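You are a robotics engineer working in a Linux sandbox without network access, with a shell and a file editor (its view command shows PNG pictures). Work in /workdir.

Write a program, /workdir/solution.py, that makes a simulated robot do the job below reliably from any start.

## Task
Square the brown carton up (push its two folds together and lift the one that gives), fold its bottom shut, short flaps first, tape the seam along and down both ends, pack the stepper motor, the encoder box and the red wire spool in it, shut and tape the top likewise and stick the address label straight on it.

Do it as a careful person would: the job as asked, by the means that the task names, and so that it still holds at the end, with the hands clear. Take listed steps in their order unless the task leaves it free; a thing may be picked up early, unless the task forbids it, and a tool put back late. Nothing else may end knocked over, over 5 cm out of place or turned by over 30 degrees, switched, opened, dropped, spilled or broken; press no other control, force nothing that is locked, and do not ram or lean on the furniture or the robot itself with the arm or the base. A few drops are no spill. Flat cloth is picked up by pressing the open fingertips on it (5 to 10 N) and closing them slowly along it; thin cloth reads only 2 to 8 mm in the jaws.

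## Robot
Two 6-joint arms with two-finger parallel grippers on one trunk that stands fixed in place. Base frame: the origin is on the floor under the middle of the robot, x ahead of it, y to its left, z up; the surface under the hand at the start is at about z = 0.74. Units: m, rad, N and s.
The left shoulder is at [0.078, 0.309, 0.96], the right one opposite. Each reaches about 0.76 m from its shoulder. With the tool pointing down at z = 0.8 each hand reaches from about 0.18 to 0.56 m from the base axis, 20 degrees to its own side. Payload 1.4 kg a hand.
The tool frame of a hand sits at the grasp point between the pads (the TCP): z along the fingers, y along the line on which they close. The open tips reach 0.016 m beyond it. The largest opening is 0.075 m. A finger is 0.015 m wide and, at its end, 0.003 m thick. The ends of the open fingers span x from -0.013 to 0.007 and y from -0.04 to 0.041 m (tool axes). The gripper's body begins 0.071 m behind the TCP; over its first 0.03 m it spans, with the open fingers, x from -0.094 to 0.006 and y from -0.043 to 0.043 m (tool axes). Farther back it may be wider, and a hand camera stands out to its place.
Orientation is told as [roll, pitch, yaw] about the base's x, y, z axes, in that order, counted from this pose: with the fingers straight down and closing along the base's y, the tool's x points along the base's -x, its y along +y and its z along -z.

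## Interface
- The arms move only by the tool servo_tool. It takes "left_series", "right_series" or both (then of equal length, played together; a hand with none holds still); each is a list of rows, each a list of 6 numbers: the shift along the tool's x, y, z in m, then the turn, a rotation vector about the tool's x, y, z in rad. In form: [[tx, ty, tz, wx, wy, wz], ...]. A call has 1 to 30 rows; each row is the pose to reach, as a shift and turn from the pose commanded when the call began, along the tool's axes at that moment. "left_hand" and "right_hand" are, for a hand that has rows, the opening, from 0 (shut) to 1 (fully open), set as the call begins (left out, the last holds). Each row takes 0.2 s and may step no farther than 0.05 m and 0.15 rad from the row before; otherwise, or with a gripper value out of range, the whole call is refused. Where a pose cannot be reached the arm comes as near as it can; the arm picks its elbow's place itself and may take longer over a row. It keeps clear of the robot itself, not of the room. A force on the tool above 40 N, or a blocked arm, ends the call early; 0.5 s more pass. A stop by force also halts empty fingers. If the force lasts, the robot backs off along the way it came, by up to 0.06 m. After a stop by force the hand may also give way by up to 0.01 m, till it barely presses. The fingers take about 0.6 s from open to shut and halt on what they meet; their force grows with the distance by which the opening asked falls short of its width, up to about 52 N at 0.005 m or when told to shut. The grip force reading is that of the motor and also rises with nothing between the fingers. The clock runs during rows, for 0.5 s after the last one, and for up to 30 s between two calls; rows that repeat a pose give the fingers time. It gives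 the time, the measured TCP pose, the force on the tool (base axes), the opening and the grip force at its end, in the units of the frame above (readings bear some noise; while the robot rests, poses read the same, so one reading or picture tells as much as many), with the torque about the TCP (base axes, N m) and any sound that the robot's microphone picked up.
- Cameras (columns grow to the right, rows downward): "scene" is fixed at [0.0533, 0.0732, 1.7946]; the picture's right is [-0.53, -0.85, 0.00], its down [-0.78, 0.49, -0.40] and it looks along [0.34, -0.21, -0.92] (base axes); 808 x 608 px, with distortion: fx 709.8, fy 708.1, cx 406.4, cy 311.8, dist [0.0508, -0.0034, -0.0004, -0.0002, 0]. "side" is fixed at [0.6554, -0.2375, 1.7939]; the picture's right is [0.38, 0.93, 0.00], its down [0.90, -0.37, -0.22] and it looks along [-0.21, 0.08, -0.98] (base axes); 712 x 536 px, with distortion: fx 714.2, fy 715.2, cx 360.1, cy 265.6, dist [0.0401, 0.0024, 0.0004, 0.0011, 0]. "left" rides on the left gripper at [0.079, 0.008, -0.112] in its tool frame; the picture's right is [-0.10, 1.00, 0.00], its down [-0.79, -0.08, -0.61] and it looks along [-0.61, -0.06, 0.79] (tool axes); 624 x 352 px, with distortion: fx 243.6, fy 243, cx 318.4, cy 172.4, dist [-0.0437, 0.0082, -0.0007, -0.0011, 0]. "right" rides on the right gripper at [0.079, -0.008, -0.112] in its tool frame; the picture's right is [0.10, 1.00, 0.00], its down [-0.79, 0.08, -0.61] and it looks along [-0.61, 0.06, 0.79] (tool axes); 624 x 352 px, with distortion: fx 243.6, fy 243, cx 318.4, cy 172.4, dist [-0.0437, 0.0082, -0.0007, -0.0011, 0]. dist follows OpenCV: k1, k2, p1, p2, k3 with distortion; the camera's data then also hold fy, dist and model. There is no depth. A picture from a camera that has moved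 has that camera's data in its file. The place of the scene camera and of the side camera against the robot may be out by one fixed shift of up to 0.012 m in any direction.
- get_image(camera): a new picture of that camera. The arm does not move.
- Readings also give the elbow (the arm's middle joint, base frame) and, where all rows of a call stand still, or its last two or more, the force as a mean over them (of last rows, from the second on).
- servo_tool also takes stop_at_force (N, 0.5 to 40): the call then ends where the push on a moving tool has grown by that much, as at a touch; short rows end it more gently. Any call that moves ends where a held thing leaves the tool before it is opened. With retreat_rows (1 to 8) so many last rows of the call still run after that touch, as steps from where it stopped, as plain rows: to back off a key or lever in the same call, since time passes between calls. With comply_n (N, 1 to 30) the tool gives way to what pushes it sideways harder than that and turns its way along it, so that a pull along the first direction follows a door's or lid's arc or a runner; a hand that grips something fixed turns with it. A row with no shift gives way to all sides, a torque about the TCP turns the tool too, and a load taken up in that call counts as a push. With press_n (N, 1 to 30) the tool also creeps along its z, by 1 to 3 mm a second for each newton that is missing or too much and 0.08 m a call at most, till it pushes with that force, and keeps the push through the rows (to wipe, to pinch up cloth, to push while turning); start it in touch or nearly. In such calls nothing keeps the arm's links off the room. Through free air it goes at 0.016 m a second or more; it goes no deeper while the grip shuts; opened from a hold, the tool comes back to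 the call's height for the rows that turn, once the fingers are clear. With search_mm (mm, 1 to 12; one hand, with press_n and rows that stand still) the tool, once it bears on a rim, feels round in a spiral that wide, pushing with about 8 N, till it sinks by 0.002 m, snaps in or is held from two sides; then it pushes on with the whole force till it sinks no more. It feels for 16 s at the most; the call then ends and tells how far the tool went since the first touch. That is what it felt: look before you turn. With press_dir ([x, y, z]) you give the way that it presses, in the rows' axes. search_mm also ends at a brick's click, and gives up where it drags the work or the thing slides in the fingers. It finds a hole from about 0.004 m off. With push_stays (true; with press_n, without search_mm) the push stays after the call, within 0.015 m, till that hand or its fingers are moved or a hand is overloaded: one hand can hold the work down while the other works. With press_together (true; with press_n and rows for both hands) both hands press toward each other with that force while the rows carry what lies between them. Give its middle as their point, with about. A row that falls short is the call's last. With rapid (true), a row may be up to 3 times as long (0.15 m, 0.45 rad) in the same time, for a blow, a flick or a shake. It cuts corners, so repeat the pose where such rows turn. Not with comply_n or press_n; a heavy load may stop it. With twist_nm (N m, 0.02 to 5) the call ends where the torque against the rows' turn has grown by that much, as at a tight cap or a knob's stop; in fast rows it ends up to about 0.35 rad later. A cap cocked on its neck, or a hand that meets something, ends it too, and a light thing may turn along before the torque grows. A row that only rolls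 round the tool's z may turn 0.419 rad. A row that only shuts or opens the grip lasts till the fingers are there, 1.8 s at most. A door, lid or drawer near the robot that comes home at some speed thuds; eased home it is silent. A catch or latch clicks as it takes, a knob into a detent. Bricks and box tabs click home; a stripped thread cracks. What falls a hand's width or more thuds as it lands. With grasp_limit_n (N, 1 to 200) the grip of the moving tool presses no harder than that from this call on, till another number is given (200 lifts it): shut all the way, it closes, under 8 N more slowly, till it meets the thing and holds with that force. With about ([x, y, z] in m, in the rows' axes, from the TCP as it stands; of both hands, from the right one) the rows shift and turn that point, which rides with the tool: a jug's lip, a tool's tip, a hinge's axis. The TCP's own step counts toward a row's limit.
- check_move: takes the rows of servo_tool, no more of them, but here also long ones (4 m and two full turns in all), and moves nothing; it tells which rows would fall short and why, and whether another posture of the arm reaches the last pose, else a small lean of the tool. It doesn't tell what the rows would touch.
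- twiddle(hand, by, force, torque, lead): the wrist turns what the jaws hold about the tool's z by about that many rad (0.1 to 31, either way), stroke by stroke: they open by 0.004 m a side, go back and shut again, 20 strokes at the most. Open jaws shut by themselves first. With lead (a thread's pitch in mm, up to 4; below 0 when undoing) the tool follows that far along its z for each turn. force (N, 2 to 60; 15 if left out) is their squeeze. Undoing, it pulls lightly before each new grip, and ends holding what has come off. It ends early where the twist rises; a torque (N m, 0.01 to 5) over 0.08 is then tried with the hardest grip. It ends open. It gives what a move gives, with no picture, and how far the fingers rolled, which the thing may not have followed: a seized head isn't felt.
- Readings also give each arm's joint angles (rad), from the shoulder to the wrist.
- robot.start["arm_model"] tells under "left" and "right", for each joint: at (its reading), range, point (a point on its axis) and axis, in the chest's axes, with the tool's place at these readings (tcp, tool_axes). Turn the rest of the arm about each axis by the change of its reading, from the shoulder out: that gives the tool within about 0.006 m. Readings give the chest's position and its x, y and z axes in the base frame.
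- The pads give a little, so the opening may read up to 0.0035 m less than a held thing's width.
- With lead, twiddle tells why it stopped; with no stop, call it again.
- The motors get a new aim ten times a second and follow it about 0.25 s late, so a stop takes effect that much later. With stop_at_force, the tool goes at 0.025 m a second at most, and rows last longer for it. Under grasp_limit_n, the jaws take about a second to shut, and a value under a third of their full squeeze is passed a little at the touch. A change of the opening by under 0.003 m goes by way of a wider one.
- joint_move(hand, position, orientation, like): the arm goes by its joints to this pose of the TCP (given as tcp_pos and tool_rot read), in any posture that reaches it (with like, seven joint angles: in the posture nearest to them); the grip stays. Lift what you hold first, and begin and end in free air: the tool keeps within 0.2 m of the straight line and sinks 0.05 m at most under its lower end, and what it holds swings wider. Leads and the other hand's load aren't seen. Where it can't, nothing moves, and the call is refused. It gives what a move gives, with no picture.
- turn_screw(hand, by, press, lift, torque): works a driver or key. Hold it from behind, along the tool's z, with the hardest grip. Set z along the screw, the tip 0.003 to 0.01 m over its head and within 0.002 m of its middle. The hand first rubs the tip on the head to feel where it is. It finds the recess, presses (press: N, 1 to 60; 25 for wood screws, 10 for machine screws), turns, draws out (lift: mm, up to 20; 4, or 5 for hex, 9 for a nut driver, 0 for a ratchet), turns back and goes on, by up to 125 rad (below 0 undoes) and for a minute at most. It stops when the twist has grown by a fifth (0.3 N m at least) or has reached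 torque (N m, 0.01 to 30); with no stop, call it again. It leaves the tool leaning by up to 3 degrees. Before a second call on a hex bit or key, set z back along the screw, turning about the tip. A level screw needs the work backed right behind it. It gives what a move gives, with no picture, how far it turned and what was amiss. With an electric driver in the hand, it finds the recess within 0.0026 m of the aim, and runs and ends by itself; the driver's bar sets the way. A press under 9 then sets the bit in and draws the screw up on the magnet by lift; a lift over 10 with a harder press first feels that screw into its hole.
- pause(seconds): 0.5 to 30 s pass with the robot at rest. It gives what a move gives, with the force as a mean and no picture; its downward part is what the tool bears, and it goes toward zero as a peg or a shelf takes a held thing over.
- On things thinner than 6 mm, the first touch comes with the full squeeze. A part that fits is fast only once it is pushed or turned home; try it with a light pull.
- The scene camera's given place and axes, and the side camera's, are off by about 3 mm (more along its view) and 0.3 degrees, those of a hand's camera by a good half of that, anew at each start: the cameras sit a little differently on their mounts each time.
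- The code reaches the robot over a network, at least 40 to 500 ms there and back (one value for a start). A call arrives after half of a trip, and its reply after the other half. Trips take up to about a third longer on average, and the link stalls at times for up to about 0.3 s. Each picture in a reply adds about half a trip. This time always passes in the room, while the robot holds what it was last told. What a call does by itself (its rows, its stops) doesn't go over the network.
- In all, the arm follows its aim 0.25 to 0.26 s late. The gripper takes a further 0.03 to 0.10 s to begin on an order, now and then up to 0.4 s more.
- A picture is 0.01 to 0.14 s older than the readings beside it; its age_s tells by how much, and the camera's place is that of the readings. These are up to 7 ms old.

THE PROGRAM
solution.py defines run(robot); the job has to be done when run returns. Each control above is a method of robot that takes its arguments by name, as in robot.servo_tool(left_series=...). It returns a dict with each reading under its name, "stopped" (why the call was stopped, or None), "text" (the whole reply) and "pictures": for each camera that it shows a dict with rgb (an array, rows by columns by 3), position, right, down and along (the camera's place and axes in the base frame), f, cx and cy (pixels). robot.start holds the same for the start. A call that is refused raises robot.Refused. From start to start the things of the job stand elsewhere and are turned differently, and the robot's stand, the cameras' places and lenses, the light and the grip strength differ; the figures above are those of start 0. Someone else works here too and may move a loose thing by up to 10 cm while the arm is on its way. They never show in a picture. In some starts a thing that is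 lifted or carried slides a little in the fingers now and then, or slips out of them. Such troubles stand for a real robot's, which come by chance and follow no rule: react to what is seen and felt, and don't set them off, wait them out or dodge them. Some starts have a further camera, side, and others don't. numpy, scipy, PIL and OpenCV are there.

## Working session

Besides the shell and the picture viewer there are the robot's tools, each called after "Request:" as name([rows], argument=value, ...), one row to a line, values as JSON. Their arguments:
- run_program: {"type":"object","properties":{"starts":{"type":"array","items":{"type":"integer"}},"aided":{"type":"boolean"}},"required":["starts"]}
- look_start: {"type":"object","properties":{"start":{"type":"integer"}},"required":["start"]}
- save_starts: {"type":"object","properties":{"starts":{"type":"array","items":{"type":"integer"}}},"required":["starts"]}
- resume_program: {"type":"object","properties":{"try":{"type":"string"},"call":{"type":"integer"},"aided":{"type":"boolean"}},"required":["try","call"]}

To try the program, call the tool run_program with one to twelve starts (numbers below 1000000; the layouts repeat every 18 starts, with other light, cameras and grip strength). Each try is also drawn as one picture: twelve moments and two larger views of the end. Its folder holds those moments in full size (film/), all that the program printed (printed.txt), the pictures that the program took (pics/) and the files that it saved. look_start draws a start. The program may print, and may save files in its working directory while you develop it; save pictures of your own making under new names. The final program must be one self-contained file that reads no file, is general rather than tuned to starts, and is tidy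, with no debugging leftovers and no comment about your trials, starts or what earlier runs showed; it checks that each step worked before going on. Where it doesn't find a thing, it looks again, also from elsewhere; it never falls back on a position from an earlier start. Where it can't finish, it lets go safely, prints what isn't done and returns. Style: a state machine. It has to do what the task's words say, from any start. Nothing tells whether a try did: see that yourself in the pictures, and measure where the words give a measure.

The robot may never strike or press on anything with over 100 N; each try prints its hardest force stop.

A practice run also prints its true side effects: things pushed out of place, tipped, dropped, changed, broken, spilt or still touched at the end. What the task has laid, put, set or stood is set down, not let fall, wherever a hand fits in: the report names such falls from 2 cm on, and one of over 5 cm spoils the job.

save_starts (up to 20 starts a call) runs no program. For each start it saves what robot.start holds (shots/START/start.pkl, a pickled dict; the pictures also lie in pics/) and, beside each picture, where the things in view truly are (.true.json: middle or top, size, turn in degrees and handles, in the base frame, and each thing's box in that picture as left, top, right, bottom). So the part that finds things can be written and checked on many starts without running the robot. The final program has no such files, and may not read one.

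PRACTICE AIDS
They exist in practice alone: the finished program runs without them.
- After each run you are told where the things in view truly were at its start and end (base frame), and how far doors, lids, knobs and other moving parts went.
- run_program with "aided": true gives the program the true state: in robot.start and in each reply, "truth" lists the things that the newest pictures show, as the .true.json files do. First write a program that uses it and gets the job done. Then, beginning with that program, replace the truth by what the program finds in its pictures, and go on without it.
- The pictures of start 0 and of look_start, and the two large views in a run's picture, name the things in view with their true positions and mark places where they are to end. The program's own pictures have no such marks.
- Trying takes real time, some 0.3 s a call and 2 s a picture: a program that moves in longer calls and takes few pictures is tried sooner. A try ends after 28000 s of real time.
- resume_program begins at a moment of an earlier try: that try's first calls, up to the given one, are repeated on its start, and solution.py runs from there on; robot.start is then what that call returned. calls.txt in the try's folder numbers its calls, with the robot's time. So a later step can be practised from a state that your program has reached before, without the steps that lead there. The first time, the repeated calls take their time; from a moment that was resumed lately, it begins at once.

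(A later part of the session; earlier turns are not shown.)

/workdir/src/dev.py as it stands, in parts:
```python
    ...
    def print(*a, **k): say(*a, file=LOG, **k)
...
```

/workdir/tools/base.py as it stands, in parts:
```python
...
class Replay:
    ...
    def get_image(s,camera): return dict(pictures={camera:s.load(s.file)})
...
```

View /workdir/runs/063_start242/film.png

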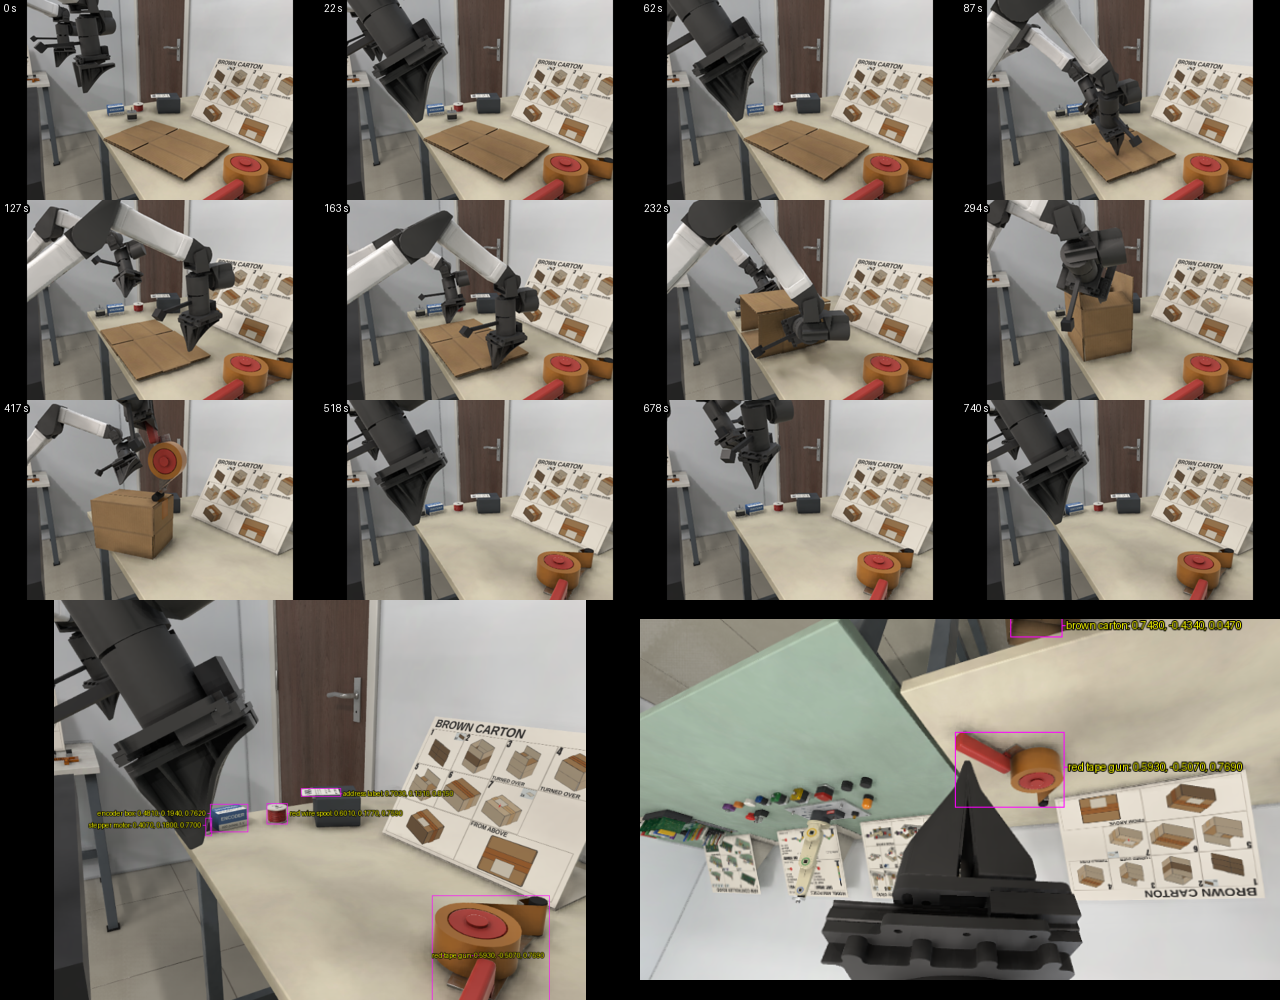

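```bash
cd /workdir; ls runs/063_start242/pics | grep png | tail -60 | tr '\n' ' '; echo; sed -n '/def end_grasp/,/def on_short_flap/p' src/job.py; tail -n 110 runs/063_start242/calls.txt | cut -c1-110 | head -70
```

```text
131_right.png 148_left.png 150_right.png 159_left.png 161_right.png 170_left.png 173_right.png 182_left.png 184_right.png 202_right.png 209_left.png 211_right.png 220_left.png 222_right.png 224_right.png 234_left.png 278_left.png 280_right.png 289_left.png 291_right.png 293_left.png 295_right.png 297_left.png 299_right.png 305_left.png 307_right.png 309_left.png 311_right.png 313_left.png 315_right.png 321_left.png 323_right.png 325_left.png 327_right.png 330_left.png 332_right.png 337_left.png 339_right.png 341_left.png 344_right.png 346_left.png 348_right.png 353_left.png 355_right.png 358_left.png 360_right.png 362_left.png 364_right.png 369_left.png 371_right.png 374_left.png 376_right.png 378_left.png 380_right.png 385_left.png 387_right.png 390_left.png 392_right.png 394_left.png 396_right.png 
    def end_grasp(self, side, path, offset, spins):
        """The poses in which a hand's closed tips best bear on its end of the carton along the path, and their mark."""
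        out, askew = OUT[side] * EX, Rz(heading(path[4][:3, 0]))
        slants = [(rad(slant), V(0, math.cos(a), math.sin(a))) for slant in range(15, 46 if spins.any() else 66, 10) for a in np.radians(range(0, 360, 15))]
        Rs = np.array([axes_zy(d * math.sin(s) - out * math.cos(s), np.cross(out, d)) @ Rz(rad(roll)) for s, d in slants for roll in range(0, 360, 20)])
        ways = np.array([tip_at(apply(T, (LONG + BOARD + 0.004) * out + offset), askew @ Rs @ Rz(-OUT[side] * spin)) for T, spin in zip(path, spins)])
        limb, boxes = self.limb(side, 0), self.obstacles(None, [CARTON])
        q, mark = limb.rate(ways[0], boxes + self.carton.boxes())
        for poses in [shifted(ways[k], 0.035 * path[k][:3, :3] @ out) for k in (0, -1)] + list(ways[1:]):
            ok = mark > -0.3
            mark[ok] = np.minimum(mark[ok], limb.rate(poses[ok], boxes, False)[1])
        best = np.argmax(np.minimum(mark, 0.7) - Rs[:, :, 2] @ out - 0.02 * ((q - self.bot.angles(side)) ** 2).sum(1))
        return ways[:, best], mark[best]

    def carry(self, stance, place):
        """Takes the carton by its ends between both hands and brings it to this stance and place; tells if they had room for that.

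        To tip it over, they take it on the side that is to rise, so that its weight turns it, and they spin along.
        As long as no flap holds it square, they bear somewhat askew, so that their squeeze squares it."""
        bot, start, shear, shares = self.bot, self.carton, self.carton.numbers[3], np.r_[np.linspace(0, 1, 9), 1]
        steps = [start._replace(stance=start.stance + t * (stance - start.stance)).changed(place=start.numbers[:3] + t * (place - start.numbers[:3]), shear=0)
                 for t in shares]
        tipped = stance != start.stance
        offset = tipped * (V(0, -0.032, 0.008) if start.stance == UPENDED else V(0, 0.002 * math.sin(start.stance), 0.03))
        askew = start.slack() * (0.008 - (0.02 if shear < 0 else 0.045) * shear)
        path = [shifted(step.pose(), 0, 0, 0.027 * (tipped and 0 < k < 9)) for k, step in enumerate(steps)]
        ways, marks = zip(*(self.end_grasp(side, path, offset + OUT[side] * askew * EY, (stance - start.stance) * shares) for side in SIDES))
        self.note('carry', *['%s %.2f' % (describe(w[0]), m) for w, m in zip(ways, marks)])
        if min(marks) < -0.1:
            return False

        def hold(k, off, force=0.0, shift=0.0):
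            line = unit(tip_of(ways[0][k]) - tip_of(ways[1][k]))
            return {s: bot.arm[s].loaded(shifted(way[k], off * OUT[s] * path[k][:3, 0] + shift), force * (0.1 * tipped * EZ - OUT[s] * line))
                    for s, way in zip(SIDES, ways)}
        clear = 0.028 + 0.04 * abs(shear)
        self.both_to(hold(0, clear), dict.fromkeys(SIDES, 0.0))
        bot.settle(hold(0, clear))
        self.both([hold(0, 0), hold(0, -0.003, 5)], 0.04)
        self.note('squeezed')
        self.both([hold(k, -0.003, 5) for k in range(1, 9)], 0.12)
        lack = np.mean([(way[8] - bot.pose(s))[:3, 3] for s, way in zip(SIDES, ways)], 0)
        self.note('carried', lack)
        shift = lack.clip(-0.015, 0.015) - 0.005 * tipped * EZ
        self.both([hold(-1, -0.003, 5, shift), hold(-1, 0, 0, shift), hold(-1, 0.03, 0, shift)], 0.05)
        self.carton = steps[-1]
        self.note('released')
        return True

    def bring(self, yaw):
        """Slides the standing carton to the work spot and squares it, unless it stands so; tells whether it had to."""
        spot = self.work_spot(yaw)
        leeway = V(0.016, 0.025, rad(4), rad(7 if self.carton.slack() else 90)) * (1 + 0.4 * self.visits['bring'])
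        astray = (abs(self.carton.numbers[:4] - [*spot, rad(2)]) > leeway).any()
        self.visits['bring'] = astray * (self.visits['bring'] + 1)
        if astray and not self.carry(STANDING, spot):
            raise Trouble('the hands have no room to take the carton')
        return astray

    def stand_up(self):
        """Turns the carton so that its open end is up."""
        if self.doubts:
            self.examine(self.doubts)
            if self.carton.sealed:
                self.carton = self.carton.turned(self.stance_seen())
            elif min((guess.numbers[0] - self.carton.numbers[0]) * math.sin(self.carton.stance) for guess in self.doubts) > 0.025:
                # It lies beyond where it was to stand: so it has swung past upright, and its ends have changed places.
                self.carton = self.carton._replace(stance=-self.carton.stance).changed(shear=-self.carton.numbers[3])
            self.doubts = []
        if self.carton.stance == STANDING:
            return 'flare' if self.carton.sealed else 'fold_short'
        now = self.carton.stance
        self.doubts = [self.carton] + [self.carton._replace(stance=stance).changed(place=self.work_spot()) for stance in (max(now, LYING), STANDING)]
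        if not any(self.carry(stance, self.work_spot()) for stance in (now - math.copysign(math.pi / 2, now), now)):
            raise Trouble('the hands have no room to take the carton')
        return 'stand_up'

    def on_short_flap(self, side, face, folds, tilts):
244 485.9 s servo_tool
245 488.3 s servo_tool
246 489.8 s servo_tool
247 489.9 s get_image
248 492.2 s servo_tool
249 492.3 s get_image
250 496.8 s servo_tool
251 496.9 s get_image
252 498.1 s servo_tool
253 498.2 s get_image
254 503.7 s servo_tool
255 503.9 s get_image
256 506.5 s servo_tool
257 506.6 s get_image
258 511.3 s servo_tool
259 514.7 s servo_tool
260 517.6 s servo_tool
261 521.1 s servo_tool
262 521.2 s get_image
263 524.0 s servo_tool
264 524.2 s get_image
265 531.4 s servo_tool
266 531.5 s get_image
267 534.4 s servo_tool
268 534.5 s get_image
269 539.4 s servo_tool
270 539.5 s get_image
271 542.3 s servo_tool
272 542.4 s get_image
273 546.9 s servo_tool
274 551.6 s servo_tool
275 554.4 s servo_tool
276 557.9 s servo_tool
277 558.1 s get_image
278 560.9 s servo_tool
279 561.0 s get_image
280 567.9 s servo_tool
281 568.0 s get_image
282 570.9 s servo_tool
283 571.0 s get_image
284 575.8 s servo_tool
285 575.9 s get_image
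286 578.7 s servo_tool
287 578.9 s get_image
288 583.2 s servo_tool
289 587.9 s servo_tool
290 590.7 s servo_tool
291 594.2 s servo_tool
292 594.3 s get_image
293 597.1 s servo_tool
294 597.3 s get_image
295 604.4 s servo_tool
296 604.5 s get_image
297 607.5 s servo_tool
298 607.6 s get_image
299 612.3 s servo_tool
300 612.5 s get_image
301 615.2 s servo_tool
302 615.4 s get_image
303 619.8 s servo_tool
304 624.4 s servo_tool
305 627.2 s servo_tool
306 630.8 s servo_tool
307 631.0 s get_image
308 633.8 s servo_tool
309 634.0 s get_image
310 640.9 s servo_tool
311 641.0 s get_image
312 644.1 s servo_tool
313 644.2 s get_image
```

```bash
cd /workdir; python3 - <<'E'
import cv2,numpy as np,json
d='runs/063_start242/pics/'
fs='220_left 222_right 234_left 278_left 280_right 289_left 291_right 293_left 295_right'.split()
ims=[cv2.putText(cv2.imread(d+f+'.png'),f,(5,20),0,.7,(0,255,255),2) for f in fs]
cv2.imwrite('v/a.png',cv2.resize(np.vstack([np.hstack(ims[i:i+3]) for i in (0,3,6)]),None,fx=.8,fy=.8,interpolation=cv2.INTER_AREA))
E
sed -n 222,250p runs/063_start242/calls.txt | tr '\n' ';'; sed -n '/def flat_spot/,/def spare_room/p' src/job.py; sed -n '/def both(/,+2p' src/job.py; grep -n "self.front\b" src/*.py | cut -c1-200; grep -n "^LYING\|^STANDING\|UPENDED *=\|^LONG\|STANDING, " src/carton.py | cut -c1-200
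```

```text
222 435.4 s servo_tool;223 436.4 s servo_tool;224 437.4 s servo_tool;225 439.1 s servo_tool;226 440.3 s servo_tool;227 445.7 s servo_tool;228 447.5 s servo_tool;229 454.6 s servo_tool;230 456.2 s servo_tool;231 458.1 s servo_tool;232 458.9 s servo_tool;233 460.5 s servo_tool;234 461.9 s servo_tool;235 463.4 s servo_tool;236 465.1 s servo_tool;237 465.2 s get_image;238 468.0 s servo_tool;239 468.1 s get_image;240 474.7 s servo_tool;241 478.7 s servo_tool;242 479.5 s servo_tool;243 481.8 s servo_tool;244 485.9 s servo_tool;245 488.3 s servo_tool;246 489.8 s servo_tool;247 489.9 s get_image;248 492.2 s servo_tool;249 492.3 s get_image;250 496.8 s servo_tool;    def flat_spot(self):
        """Where the flat carton is opened: across the robot, next to the tape gun, and short of the feeder and the leaflet."""
        y = self.places[GUN][1] + 0.32
        beside = 1.4 * max(self.places[LABEL][1] - y - 0.32, 0)
        farthest = min(0.42, 0.66 + 0.85 * y, self.places[LEAFLET][0] - 0.17, self.places[LABEL][0] - 0.19 + beside)
        return V(max(self.front + 0.125, farthest), y, math.pi / 2)

    def work_spot(self, yaw=90):
        return V(np.clip(0.43, self.front + 0.085, self.front + 0.21), -0.155, rad(yaw))

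    def wanted_room(self):
        """How far each cell of the map lies outside the room that the work on the carton takes."""
        spot = self.work_spot()
        boxes = [box(on_table(*spot), 0.14, 0.13, 1)]
        if FLAT in self.places:
            start, goal = self.places[FLAT], self.flat_spot()
            goal[2] = start[2] + wrap(goal[2] - start[2])
            boxes += [box(on_table(*place), 0.195, TUBE + 0.005, 1) for place in np.linspace(start, goal, 7)]
            boxes.append(box(on_table(*goal) @ frame([0.25, 0, 0]), 0.06, 0.08, 1))
        return distances(np.dstack([MAP, np.full(MAP.shape[:2], TABLE)]), boxes)

    def spare_room(self, name):
    def both(self, steps, speed, **options):
        self.bot.move({side: [step[side] for step in steps] for side in steps[0]}, speed, **options)

src/job.py:16:        self.front = self.left = self.right = None
src/job.py:82:        inside = (MAP[..., 0] > self.front + margin) & (MAP[..., 1] < self.left - margin) & (MAP[..., 1] > self.right)
src/job.py:333:        self.places, self.front, self.left = take_stock(self.eyes, self.overview((0, 8, -8, 4, -4)[(self.visits['survey'] - 1) % 5]))
src/job.py:342:        return V(max(self.front + 0.125, farthest), y, math.pi / 2)
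src/job.py:345:        return V(np.clip(0.43, self.front + 0.085, self.front + 0.21), -0.155, rad(yaw))
src/job.py:387:            moved = [carton for carton in moved if carton.numbers[0] > self.front + 0.07 and apart(carton, others) > 0.01]
src/job.py:1169:            spots = [V(max(self.front + 0.1, self.work_spot()[0] - back), y, rad(yaw)) for back in (0.03, 0) for y in (-0.2, -0.24) for yaw in (125, 110)]
3:STANDING, LYING, UPENDED = 0, -math.pi / 2, -math.pi
```

View /workdir/v/a.png

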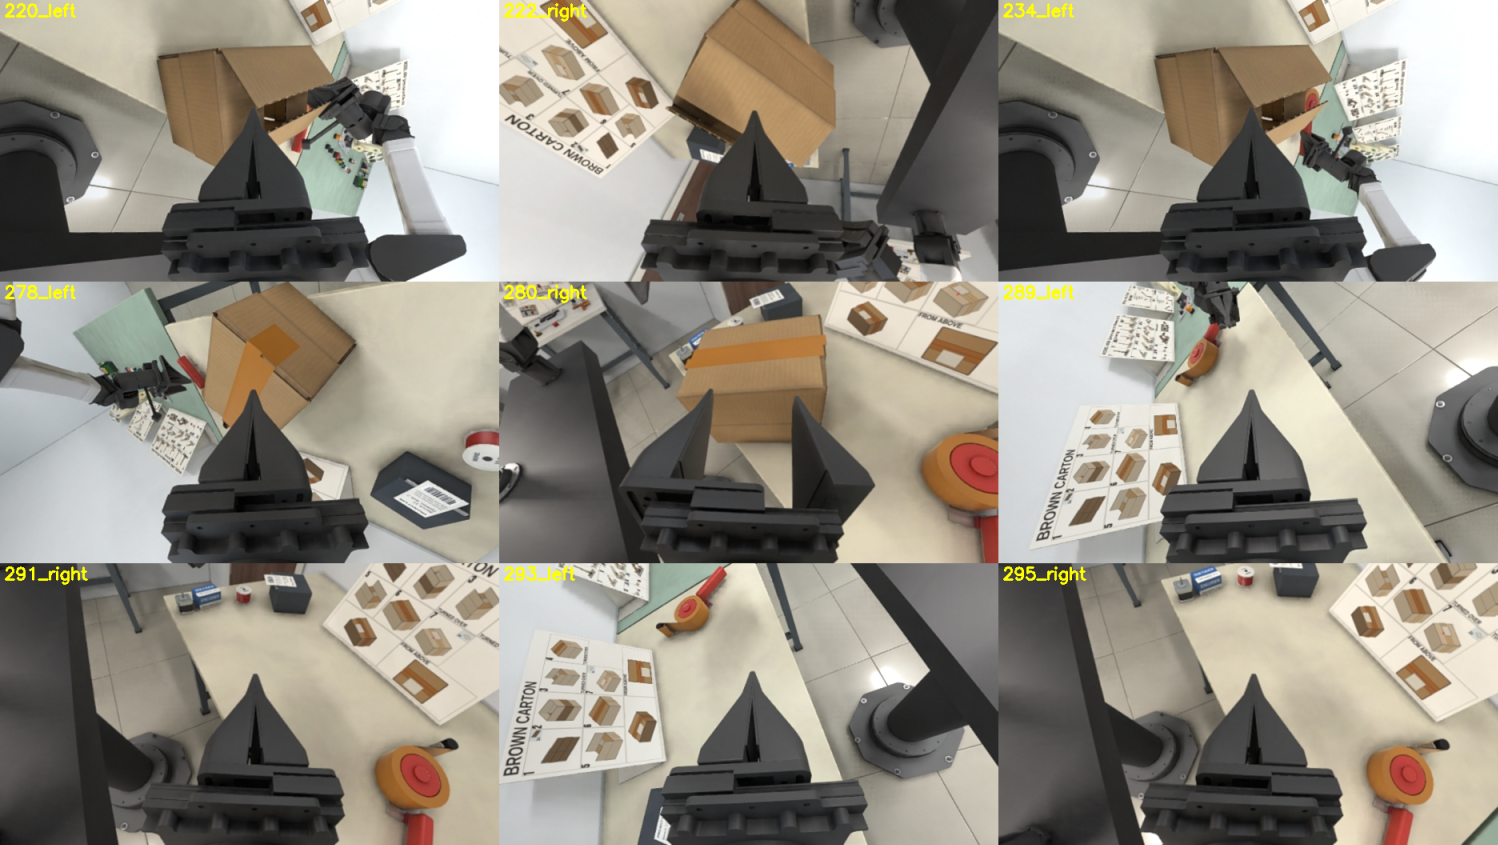

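```bash
cd /workdir; cat > solution.py <<'E'
def run(robot):
    s = robot.start
    for k in ('left_tcp_pos','left_tool_rot','left_force','right_tcp_pos','right_tool_rot','right_force','right_finger_gap'): print(k, s[k])
    print([l for l in s['text'].split('\n') if 'sound' in l or 'thud' in l])
    for c in ('left','right'):
        r = robot.get_image(camera=c)
    for t in r['truth']:
        if t['name'] in ('brown carton','red tape gun','brown carton inside'): print(t)
E
grep -n "truth" src/dev.py | head -8 | cut -c1-200
```

```text
14:        self.r = robot; self.start = robot.start; self.Refused = robot.Refused; self.n = 0; self.truth = {}; self.pics = []; self.saves = []; self.log = {}; self.bot = None
17:        self.fresh = {x['name'].replace('brown carton ', ''): x for x in r.get('truth') or []}
18:        self.truth.update(self.fresh)
23:            self.log[self.n] = dict(now={a: v for a, v in (self.bot.now if k == 'get_image' else r).items() if a not in ('pictures', 'truth')}, truth=dict(self.truth), fresh=list(self.fresh), flaws
44:def show(b, tag='', sides=SIDES, truth=True):
48:    print(s + (' |' + cs(b) if truth else ''))
77:        rec.truth = dict(old['log'][FROM[1]]['truth']); rec.take(now)
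90:    T = dict(layout(START)); T.update(b.robot.truth); x0, gy = X0[START % 18], GY[START % 18]; pl = lambda n, d=0: V(*T[n]['centre'][:2], rad(T[n]['yaw'] + d))
```

Request:
resume_program(try="063_start242", call=244, aided=true)

```text
start 242: the program ran to its end; ended at 486 s after 2 calls; force stops 1, the hardest at 40 N; side effects: spares carton right is still touched; spares carton left is still touched; picture: runs/064_start242/film.png
truly, at the start (base frame, m): brown carton middle [0.511, -0.137, 0.742], turned -70.0 degrees; stepper motor middle [0.525, 0.07, 0.77], turned 166.0 degrees; brown carton inside top [0.474, -0.15, 0.823], turned -70.0 degrees; encoder box middle [0.482, 0.178, 0.762], turned -6.0 degrees; red wire spool middle [0.599, 0.172, 0.759], turned -170.0 degrees; address label middle [0.703, 0.131, 0.815], turned -113.0 degrees; brown carton left bottom flap middle [0.424, -0.136, 0.748], turned to 0.0 degrees (shut 90.0, open 0.0); brown carton front bottom flap middle [0.43, -0.166, 0.742], turned to 0.0 degrees (shut 90.0, open 0.0); brown carton left wall middle [0.501, -0.108, 0.748], turned to 2.0 degrees (shut 90.0, open 0.0); brown carton back bottom flap middle [0.484, -0.316, 0.751], turned to 0.0 degrees (shut 90.0, open 0.0); brown carton left top flap middle [0.579, -0.08, 0.748], turned to 0.0 degrees (shut 90.0, open 0.0); brown carton right bottom flap middle [0.498, -0.343, 0.745], turned to -0.0 degrees (shut 90.0, open 0.0); brown carton front top flap middle [0.593, -0.107, 0.742], turned to 0.0 degrees (shut 90.0, open 0.0); brown carton back wall middle [0.566, -0.287, 0.751], turned to 178.0 degrees (shut 90.0, open 0.0); brown carton right wall middle [0.576, -0.316, 0.745], turned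 to 2.0 degrees (shut 90.0, open 0.0); brown carton back top flap middle [0.647, -0.258, 0.751], turned to 0.0 degrees (shut 90.0, open 0.0)
truly, at the end (base frame, m): brown carton middle [0.466, -0.158, 0.92], turned -97.0 degrees; stepper motor middle [0.407, 0.18, 0.77], turned -92.0 degrees; brown carton inside top [0.471, -0.152, 0.83], turned -97.0 degrees; encoder box middle [0.481, 0.194, 0.762], turned 8.0 degrees; red wire spool middle [0.601, 0.177, 0.759], turned -172.0 degrees; address label middle [0.703, 0.131, 0.815], turned -113.0 degrees; brown carton left wall middle [0.447, -0.041, 0.854], turned to 87.6 degrees (shut 90.0, open 0.0); brown carton right wall middle [0.421, -0.262, 0.836], turned to 87.6 degrees (shut 90.0, open 0.0); brown carton left top flap middle [0.372, -0.035, 0.886], turned to 0.6 degrees (shut 90.0, open 0.0); brown carton left bottom flap middle [0.482, -0.085, 0.836], turned to 89.9 degrees (shut 90.0, open 0.0); brown carton right top flap middle [0.345, -0.255, 0.869], turned to 0.6 degrees (shut 90.0, open 0.0); brown carton front bottom flap middle [0.492, -0.157, 0.865], turned to 90.2 degrees (shut 90.0, open 0.0); brown carton front top flap middle [0.386, -0.151, 0.954], turned to 0.8 degrees (shut 90.0, open 0.0); brown carton back bottom flap middle [0.46, -0.154, 0.789], turned to 90.2 degrees (shut 90.0, open 0.0); brown carton back wall middle [0.403, -0.145, 0.77], turned to 92.4 degrees (shut 90.0, open 0.0); brown carton back top flap middle [0.324, -0.138, 0.804], turned to 0.7 degrees (shut 90.0, open 0.0)
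truly, parts that move: brown carton left bottom flap turns from 90 (shut) to 0 (open) degrees: 0 at the start, 0 to 130.9 on the way, 89.9 at the end; brown carton front bottom flap turns from 90 (shut) to 0 (open) degrees: 0 at the start, -1.5 to 90.3 on the way, 90.2 at the end; brown carton left wall turns from 90 (shut) to 0 (open) degrees: 2 at the start, 2 to 135 on the way, 87.6 at the end; brown carton back bottom flap turns from 90 (shut) to 0 (open) degrees: 0 at the start, -1.5 to 90.3 on the way, 90.2 at the end; brown carton left top flap turns from 90 (shut) to 0 (open) degrees: 0 at the start, 0 to 1.3 on the way, 0.6 at the end; brown carton right bottom flap turns from 90 (shut) to 0 (open) degrees: -0 at the start, -0 to 136.8 on the way, 89.9 at the end; brown carton front top flap turns from 90 (shut) to 0 (open) degrees: 0 at the start, -2.2 to 1.5 on the way, 0.8 at the end; brown carton back wall turns from 90 (shut) to 0 (open) degrees: 178 at the start, 45 to 178 on the way, 92.4 at the end
left_tcp_pos [0.4387, -0.0298, 0.8945]
left_tool_rot [-1.313, 0.553, 0.454]
left_force [-3.9, 8.1, 2.2]
right_tcp_pos [0.4519, -0.284, 0.8937]
right_tool_rot [0.982, 0.937, -0.768]
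right_force [-4.5, 1.8, 0.4]
right_finger_gap 0.0004
[]
{'name': 'brown carton', 'centre': [0.466, -0.158, 0.92], 'size': [0.22, 0.091, 0.004], 'yaw': -97.0, 'tilt': 156, 'foot_top_z': [0.892, 0.948]}
{'name': 'brown carton inside', 'top': [0.471, -0.152, 0.83], 'size': [0.208, 0.148], 'yaw': -97.0}
```

```bash
cd /workdir; python3 - <<'E'
import cv2
i=cv2.imread('runs/064_start242/film.png'); cv2.imwrite('v/a.png',i[600:])
E
sed -n 1,60p src/carton.py | cut -c1-170; grep -h -A4 "carry" runs/05[0-4]_start*/log.txt 2>/dev/null | grep -E "carry|squeezed|carried|released" | cut -c1-230 | sed -n 1,24p
```

```text
STANDING, LYING, UPENDED = 0, -math.pi / 2, -math.pi
# The walls and their flaps, by number.
END, FAR_SIDE, NEAR_SIDE = {'left': 0, 'right': 2}, 1, 3


class Carton(namedtuple('Carton', 'stance sealed numbers')):
    """The opened carton. Its x runs along its length and its z to the end that is worked on; the other end may be sealed.

    The stance is its turn about x; the numbers are x, y, yaw, shear and the folds of the four flaps at that end."""

    def changed(self, **values):
        numbers = self.numbers.copy()
        for name, value in values.items():
            numbers[{'place': slice(0, 3), 'shear': 3, 'folds': slice(4, 8)}[name]] = value
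        return self._replace(numbers=numbers)

    def slack(self):
        """Whether nothing keeps it square yet."""
        return not self.sealed and self.numbers[4] < 0.5

    def folded(self):
        """Whether both long flaps have been folded down, even if they have sprung back part of the way."""
        return min(self.numbers[5::2]) > rad(38)

    def leaning(self, shear):
        """The lying carton at another shear, with its lower wall where it is."""
        shift = SHORT * (math.sin(shear) - math.sin(self.numbers[3])) * level(self.numbers[2])
        return self.changed(place=self.numbers[:3] + shift, shear=shear)

    def turned(self, stance):
        """The half sealed carton in another stance, filling the same room."""
        shift = FLAP / 2 * (math.sin(stance) - math.sin(self.stance)) * level(self.numbers[2] + math.pi / 2)
        return self._replace(stance=stance).changed(place=self.numbers[:3] + shift)

    def walls(self):
        """The middle of each wall's inner face, with x pointing out."""
        shear = self.numbers[3]
        across = SHORT * level(math.pi / 2 + shear)
        return [frame(LONG * EX, Rz(shear)), frame(-across, Rz(-math.pi / 2)), frame(-LONG * EX, Rz(math.pi + shear)), frame(across, Rz(math.pi / 2))]

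    def panels(self):
        """Walls and flaps in the carton's own frame."""
        panels = []
        for k, wall in enumerate(self.walls()):
            width = LONG if k % 2 else SHORT
            panels.append((wall @ frame([BOARD / 2, 0, 0]), V(BOARD / 2, width, WALL / 2)))
            for end, fold in ((1, self.numbers[4 + k]), (-1, self.sealed * math.pi / 2)):
                hinge = wall @ frame([0, 0, end * WALL / 2], Ry(-end * fold))
                panels.append((hinge @ frame([BOARD / 2, 0, end * FLAP / 2]), V(BOARD / 2, width - .002, FLAP / 2)))
        return panels

    def grounded(self, T):
        """The pose, raised or lowered until the carton rests on the table."""
        low = min((T @ P)[2, 3] - np.abs((T @ P)[2, :3]) @ half for P, half in self.panels())
        return shifted(T, 0, 0, TABLE - low)

    def pose(self):
        return self.grounded(on_table(*self.numbers[:3]) @ frame(R=Rx(self.stance)))
#139 carry (-95 65 -56) 0.88 (71 60 84) 1.00 |l 279,-14,976 lag 1,0,-1 F -1,3,-1 |r 266,-252,978 lag -2,0,0 F 3,-1,-2 |=
#143 squeezed |l 320,-87,820 lag 1,-11,9 F -3,7,2 |r 323,-313,837 lag -4,12,9 F 1,-6,0 |C351,-194,743 y-90 t0 rw:86 
#144 carried 1,0,-2 |l 369,-43,925 lag 0,-5,4 F 0,6,2 |r 392,-267,923 lag -3,7,3 F 3,-7,0 |C296,-168,923 y-90 t107 rw:99 
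#145 released |l 371,-9,886 lag 0,1,2 F -1,-1,0 |r 397,-302,891 lag -1,-1,-2 F 0,2,1 |C301,-161,866 y-89 t90 rw:94 
#181 carry (-102 77 -70) 0.71 (72 68 27) 1.00 |l 317,4,1024 lag 1,-2,1 F 0,0,-1 |r 341,-277,1026 lag -1,0,1 F -2,-1,-1 |=
#185 squeezed |l 437,-56,867 lag -5,-9,1 F 3,5,-1 |r 408,-277,866 lag -1,10,6 F -5,1,1 |C346,-157,867 y-98 t90 fb:36 lb:82 rb:88 rw:92 
#186 carried -1,-2,0 |l 386,-42,866 lag -5,-7,2 F 7,2,-3 |r 375,-265,866 lag -4,8,6 F 1,-4,0 |C304,-151,866 y-94 t90 fb:36 lb:82 rb:88 rw:92 
#187 released |l 383,-9,860 lag 2,0,5 F 4,-2,-4 |r 376,-302,867 lag -1,-2,-2 F 0,1,0 |C303,-151,866 y-94 t90 fb:36 lb:82 rb:88 rw:92 
#213 carry (-88 68 -12) 0.74 (78 66 49) 0.73 |l 309,-27,1014 lag -1,2,3 F 0,-2,0 |r 281,-257,1018 lag -2,-1,-1 F 2,-2,2 |=
#217 squeezed |l 386,-43,869 lag -3,-11,6 F -6,6,2 |r 372,-267,867 lag -3,10,6 F -4,-2,1 |C301,-152,867 y-94 t90 bb:49 fb:52 lb:88 rb:88 rw:91 
#218 carried -4,3,-2 |l 324,-61,870 lag 10,-8,13 F -5,8,1 |r 444,-254,865 lag -14,19,4 F -1,-4,0 |C312,-200,866 y-60 t90 bb:49 fb:51 lb:87 rb:87 rw:90 
#219 released |l 292,-31,860 lag 2,1,3 F 4,-5,-4 |r 458,-275,863 lag 1,0,1 F -3,1,-1 |C309,-198,866 y-60 t90 bb:49 fb:51 lb:87 rb:87 rw:90 
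#452 carry (-71 65 -16) 0.79 (74 69 132) 1.00 |l 350,-16,1015 lag 1,1,2 F 1,-1,0 |r 346,-279,1029 lag -2,1,1 F -2,3,-2 |=
#456 squeezed |l 318,-107,862 lag 24,-9,23 F -5,5,1 |r 499,-253,856 lag -12,13,2 F 7,-6,-1 |C378,-218,867 y-39 t90 bb:90 fb:90 lb:90 rb:90 rw:89 
#457 carried 2,-1,-2 |l 366,-41,881 lag 1,-10,14 F -5,5,3 |r 374,-268,888 lag -7,7,-5 F 1,-4,1 |C385,-157,926 y-90 t173 bb:90 fb:90 lb:89 rb:89 rw:89 
#458 released |l 373,-9,846 lag 1,1,2 F 1,-1,-2 |r 375,-303,850 lag -1,-1,-1 F 0,2,1 |C385,-156,905 y-89 t180 bb:90 fb:90 lb:89 rb:89 rw:89 
#462 carry (-70 60 15) 0.69 (71 60 124) 0.71 |l 322,-16,969 lag 0,0,2 F 1,0,0 |r 320,-298,963 lag -1,-1,1 F 2,-5,-2 |=
#466 squeezed |l 349,-47,832 lag 0,-21,19 F -2,7,0 |r 354,-275,827 lag -6,11,7 F 3,-10,-4 |C387,-159,905 y-89 t180 bb:90 fb:90 lb:89 rb:89 rw:89 
#467 carried 2,1,-2 |l 377,-43,847 lag 3,-11,14 F -1,5,0 |r 383,-268,849 lag -6,9,0 F 1,-7,-1 |C451,-152,804 y-88 t78 bb:90 fb:90 lb:89 rb:89 rw:89 
#468 released |l 384,-8,810 lag 1,1,2 F 1,0,1 |r 385,-301,814 lag 0,-1,-2 F -1,2,1 |C461,-151,787 y-88 t90 bb:90 fb:90 lb:89 rb:89 rw:89 
#580 carry (-89 54 -20) 0.90 (83 65 43) 0.77 |l 301,-38,941 lag 0,-1,-1 F 0,1,-1 |r 311,-293,941 lag -1,-1,2 F 1,0,-1 |=
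#584 squeezed |l 367,-55,794 lag 4,-17,11 F -2,7,-1 |r 378,-280,789 lag -3,11,6 F 2,-7,0 |C461,-163,787 y-87 t90 bb:90 fb:90 lb:89 lt:54 rb:89 rt:60 rw:89 
#585 carried 4,4,-2 |l 373,-46,794 lag 9,-12,10 F -8,6,2 |r 379,-272,789 lag -5,15,7 F 2,-11,-2 |C464,-157,787 y-89 t90 bb:90 fb:90 lb:89 lt:54 rb:89 rt:60 rw:89 
#586 released |l 389,-4,785 lag 0,0,2 F 3,-3,-3 |r 380,-296,789 lag -1,-2,-2 F -6,4,4 |C467,-154,787 y-89 t90 bb:90 fb:90 lb:89 lt:54 rb:89 rt:60 rw:89 
```

View /workdir/v/a.png

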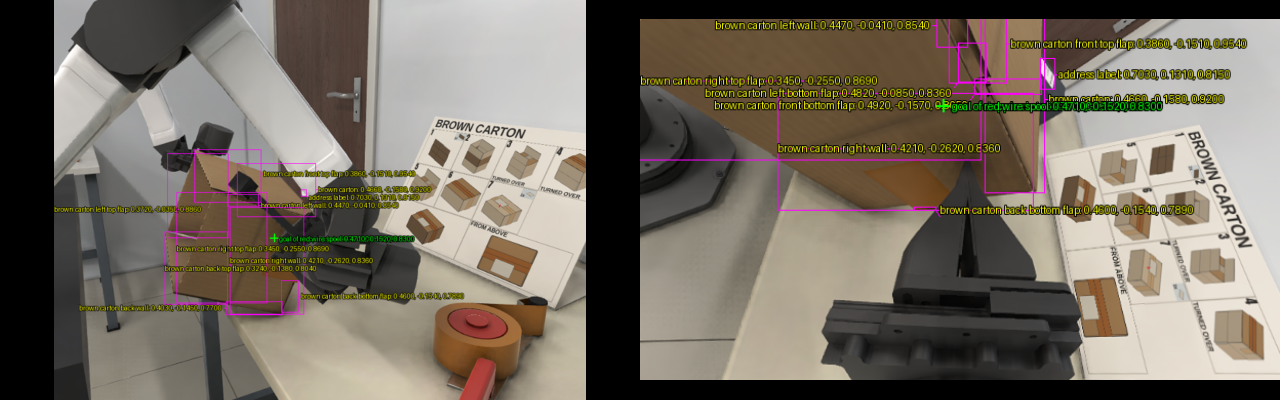

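```bash
cd /workdir; sed -n '/def take(/,/def align/p' src/job.py; sed -n '/def at_gun/,/def beside_seam/p' src/job.py; ls runs/063_start239/film
```

```text
    def take(self, side, name, T, grasp):
        """Comes down on a thing to the pose T, grips it and lifts it; the grasp is the hand's pose in the thing's frame."""
        bot = self.bot
        way = [self.raised(side, T, z) for z in (0.06, 0.025, 0)]
        self.travel(side, way[0], OPEN)
        lack = (way[0] - bot.pose(side))[:3, 3]
        bot.move({side: [shifted(pose, lack) for pose in way[:2]]}, 0.1)
        bot.settle({side: way[1]})
        bot.move({side: shifted(bot.aim(side), 0, 0, -0.025)}, 0.08)
        self.grip_squarely(side, name, wrap(place_of(T @ inv(grasp))[2] - self.places[name][2], rad(ALIKE[name])))
        self.note('gripped', bot.opening(side), (bot.pose(side) - T)[:3, 3])
        if not 0.7 < bot.opening(side) / WIDTH[name] < 1.45 or gap(bot.pose(side), T)[0] > 0.016:
            self.let_go(side, OPEN)
            raise Trouble('the %s was not gripped' % name)
        bot.holding[side] = Held(name, shifted(grasp, 0, 0, bot.pose(side)[2, 3] - T[2, 3]))
        self.places[name] = place_of(bot.pose(side) @ inv(grasp))
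        bot.move({side: [self.raised(side, bot.aim(side), z) for z in (0.025, 0.07)]}, 0.08)

    def grip_squarely(self, side, name, twist):
        """Shuts the jaws; if they catch a thing by its edges, from which it could snap out, they try again somewhat turned."""
        bot, T = self.bot, self.bot.aim(side)
        poses = frame(T[:3, 3], Rz(np.radians([0, -12, 12, -24, 24]) * math.copysign(1, twist)) @ T[:3, :3])
        marks = self.limb(side, OPEN).rate(poses, self.obstacles(None, [name]))[1]
        for k in [0, *1 + np.flatnonzero(marks[1:] > 0)]:
            if k:
                self.note('askew', bot.opening(side), deg(twist), int(k))
                bot.grip({side: WIDTH[name] + 0.02}, 3)
            bot.move({side: poses[k]}, grips={side: WIDTH[name] + 0.016}, rest=1)
            bot.grip({side: 0}, 6, grasp_limit_n=200 if name == GUN else 35)
            if bot.opening(side) < WIDTH[name] + 0.0035:
                return

    def put(self, side, goal, height=0.06, middle=None):
        """Sets what the hand holds down at this pose; where it lands on something, a little farther off or nearer."""
        bot, (name, grasp) = self.bot, self.bot.holding[side]
        for spot in (goal @ frame([x, 0, 0]) for x in (0, 0.013, -0.013)):
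            T = spot @ grasp
            way = [self.raised(side, T, z, middle) for z in np.linspace(height, 0.025, 5)]
            self.travel(side, way[0], speed=0.16)
            lack = (way[0] - bot.pose(side))[:3, 3]
            bot.move({side: [shifted(pose, lack) for pose in way]}, 0.12)
            if bot.pose(side)[2, 3] < way[-1][2, 3] + 0.02:
                bot.settle({side: way[-1]})
                bot.move({side: shifted(bot.aim(side), (T - way[-1])[:3, 3] - (0.013 if name == GUN else 0.005) * EZ)}, 0.06, rest=1)
            self.note('put', bot.opening(side), (bot.pose(side) - T)[:3, 3])
            gripped = bot.opening(side) > WIDTH[name] / 2
            if gripped and bot.pose(side)[2, 3] < T[2, 3] + 0.016:
                self.places[name] = place_of(spot)
                return self.let_go(side, bot.opening(side) + (0.04 if name == GUN else 0.014), height, middle)
            bot.move({side: way[::-1]}, 0.12)
            if not gripped:
                break
        raise Trouble('the %s could not be set down' % name)

    def let_go(self, side, opening, height=0.06, middle=None):
        self.bot.holding.pop(side, None)
        self.bot.grip({side: opening}, 3, grasp_limit_n=200)
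        self.bot.move({side: [self.raised(side, self.bot.pose(side), z, middle) for z in np.linspace(0, height, 5)[1:]]}, 0.15)

    def align(self):
    def at_gun(self, poses):
        """The number of the first of these poses that the right hand can come down to."""
        marks = np.min([self.limb('right', OPEN).rate(shifted(np.array(poses), 0, 0, z), TRUNK)[1] for z in (0, 0.06)], 0)
        self.note('gun ()', marks.max(), np.argmax(np.minimum(marks, 0.3) - 0.004 * np.arange(len(marks))))
        return np.argmax(np.minimum(marks, 0.3) - 0.004 * np.arange(len(marks)))

    def sight_gun(self):
        """Where someone else has moved the tape gun, that is its place from now on."""
        before, was_lost, self.gun_lost = self.places[GUN], self.gun_lost, True
        if self.sight(GUN, ['right'], (0.27, 0.3)) > 0.04 and not was_lost:
            self.gun_home = self.gun_home + self.places[GUN] - before
        self.gun_lost, self.rests = False, {}

    def take_gun(self):
        """The hand comes at the handle as nearly square as it can reach; the gun turns to suit it as the jaws shut."""
        self.laid_whole = False
        self.sight_gun()
        T = on_table(*self.places[GUN]) @ GUN_GRASP
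        poses = [frame(T[:3, 3], Rz(rad(turn)) @ T[:3, :3]) for turn in sorted(range(-24, 27, 2), key=abs)]
        self.take('right', GUN, poses[self.at_gun(poses)], GUN_GRASP)
        return 'tape'

    def tape(self):
        """Rolls tape up the right end, along the seam and down the left end, and cuts it; the left hand holds the carton."""
        bot, grasp = self.bot, self.bot.holding['right'].grasp
        end, low = LONG + RIDE, -0.048
        # What the touches show of the roller's reading, and what the aim has to add for the friction in the arm.
        zero, trim = np.zeros(3), np.zeros(3)

        def aim(x, z, lean, fx=0, fz=0):
            T = gun_at(S, V(x, 0, z) + zero + trim, lean) @ grasp
            return bot.arm['right'].loaded(T, np.array([GUN_WEIGHT * EZ, S[:3, :3] @ V(fx, 0, fz)]), apply(inv(grasp), [GUN_CENTRE, ROLLER]))

        def roll(free, *points, speed=0.05, rest=0):
            """Through these points; along the free axes the roller is then steered back to its way."""
            bot.move({'right': [aim(*point) for point in points]}, speed, rest=rest)
            place = apply(inv(S) @ bot.pose('right') @ inv(grasp), ROLLER) - zero
            trim[:] = np.clip(trim + 0.5 * (V(points[-1][0], 0, points[-1][1]) - place), -0.025, 0.025) * [axis in free for axis in 'xyz']
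            self.roller_note(S, place, points[-1])
            return place
        self.examine([self.carton], ['left'])
        S = self.carton.rim()
        self.travel('right', aim(-end - 0.05, low + 0.01, 86), speed=0.16)
        roll('yz', (-end - 0.03, low, 86), speed=0.08)
        self.travel('left', self.on_lid(.01, 0, .08, turn=0), OPEN)
        bot.move({'left': [self.on_lid(.01, 0, .035, turn=0), self.on_lid(.01, 0, .012, 8, turn=0)]}, 0.1)
        bot.move({'left': self.on_lid(.01, 0, .008, 14, turn=0)}, 0.1, grips={'left': 0.045}, rest=1)
        self.note('held')
        if abs(apply(inv(S), tip_of(bot.pose('left')))[2]) > 0.02:
            raise Trouble('the flaps do not lie flat')
        bot.listen()
        zero[0] = roll('yz', (-end + 0.005, low, 86), (-end + 0.005, low, 86, 5), rest=2)[0] + end
        roll('yz', (-end, -0.03, 86, 5))
        first = bot.listen().replace('snap', '')
        roll('yz', (-end, -0.012, 86, 5))
        # Pressed against the edge, the roller would leap far over it and break the tape; so it steps over it.
        roll('xy', (-end, -0.003, 86, 5), (-end, 0, 86), (-end, RIDE + 0.012, 86))
        first += bot.listen()
        roll('xy', (-0.103, RIDE + 0.012, 85))
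        roll('xy', (-0.103, RIDE, 84), (-0.103, RIDE, 84, 0, -7), rest=1)
        zero[2] = roll('xy', (-0.07, RIDE, 80, 0, -10))[2] - RIDE
        hold = self.beside_seam(S, grasp)
        bot.move({'left': [self.on_lid(.01, 0, .01, turn=0), self.on_lid(.05, -.02, .03, turn=0)]}, 0.15)
        bot.swing({'left': [bot.arm['left'].solve(shifted(hold, 0, 0, 0.02))[0]]}, grips={'left': 0.0})
        bot.move({'left': [hold, bot.arm['left'].loaded(hold, -16 * EZ)]}, 0.1)
        self.note('beside')
        for x, lean in ((-0.02, 75), (0.02, 66), (0.06, 55), (0.09, 46)):
            roll('xy', (x, RIDE, lean, 0, -9))
        roll('xy', (0.1, RIDE, 42, 0, -4))
        for step in range(8):
            z = roll('xy', (0.108 + 0.004 * step, RIDE - 0.002 * step, 36, 0, -2.5), speed=0.04)[2]
            if z < 0:
                break
        trim[0] = 0
        along = bot.listen()
        for z in (min(z, -0.012), -0.03):
            roll('yz', (end, z, 28, -6), speed=0.04)
        last = bot.listen()
        for z in (-0.04, low):
            roll('yz', (end, z, 28, -6), speed=0.04)
        last += bot.listen().replace('snap', '')
        for lean in (42, 52, 62, 72, 82):
            roll('yz', (end, low + 0.003, lean, -3), speed=0.08)
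            if 'snap' in bot.listen():
                break
        # The tape rips as it comes off the roll, every few centimetres, and snaps where it parts.
        self.laid_whole = 'rip' in first and along.count('rip') > 4 and 'rip' in last and 'snap' not in first + along + last
        self.note('taped', [(part.count('rip'), part.count('snap')) for part in (first, along, last)], lean)
        roll('', (0.17, -0.045, 50), (0.17, 0.08, 60), (-0.1, 0.08, 80), (-0.2, 0.06, 80), speed=0.15)
        bot.move({'left': [hold, shifted(hold, 0, 0, 0.04)]})
        return 'return_gun'

    def beside_seam(self, S, grasp):
00_0s.png
01_40s.png
02_78s.png
03_116s.png
04_170s.png
05_243s.png
06_380s.png
07_525s.png
08_688s.png
09_808s.png
10_945s.png
11_1089s.png
```

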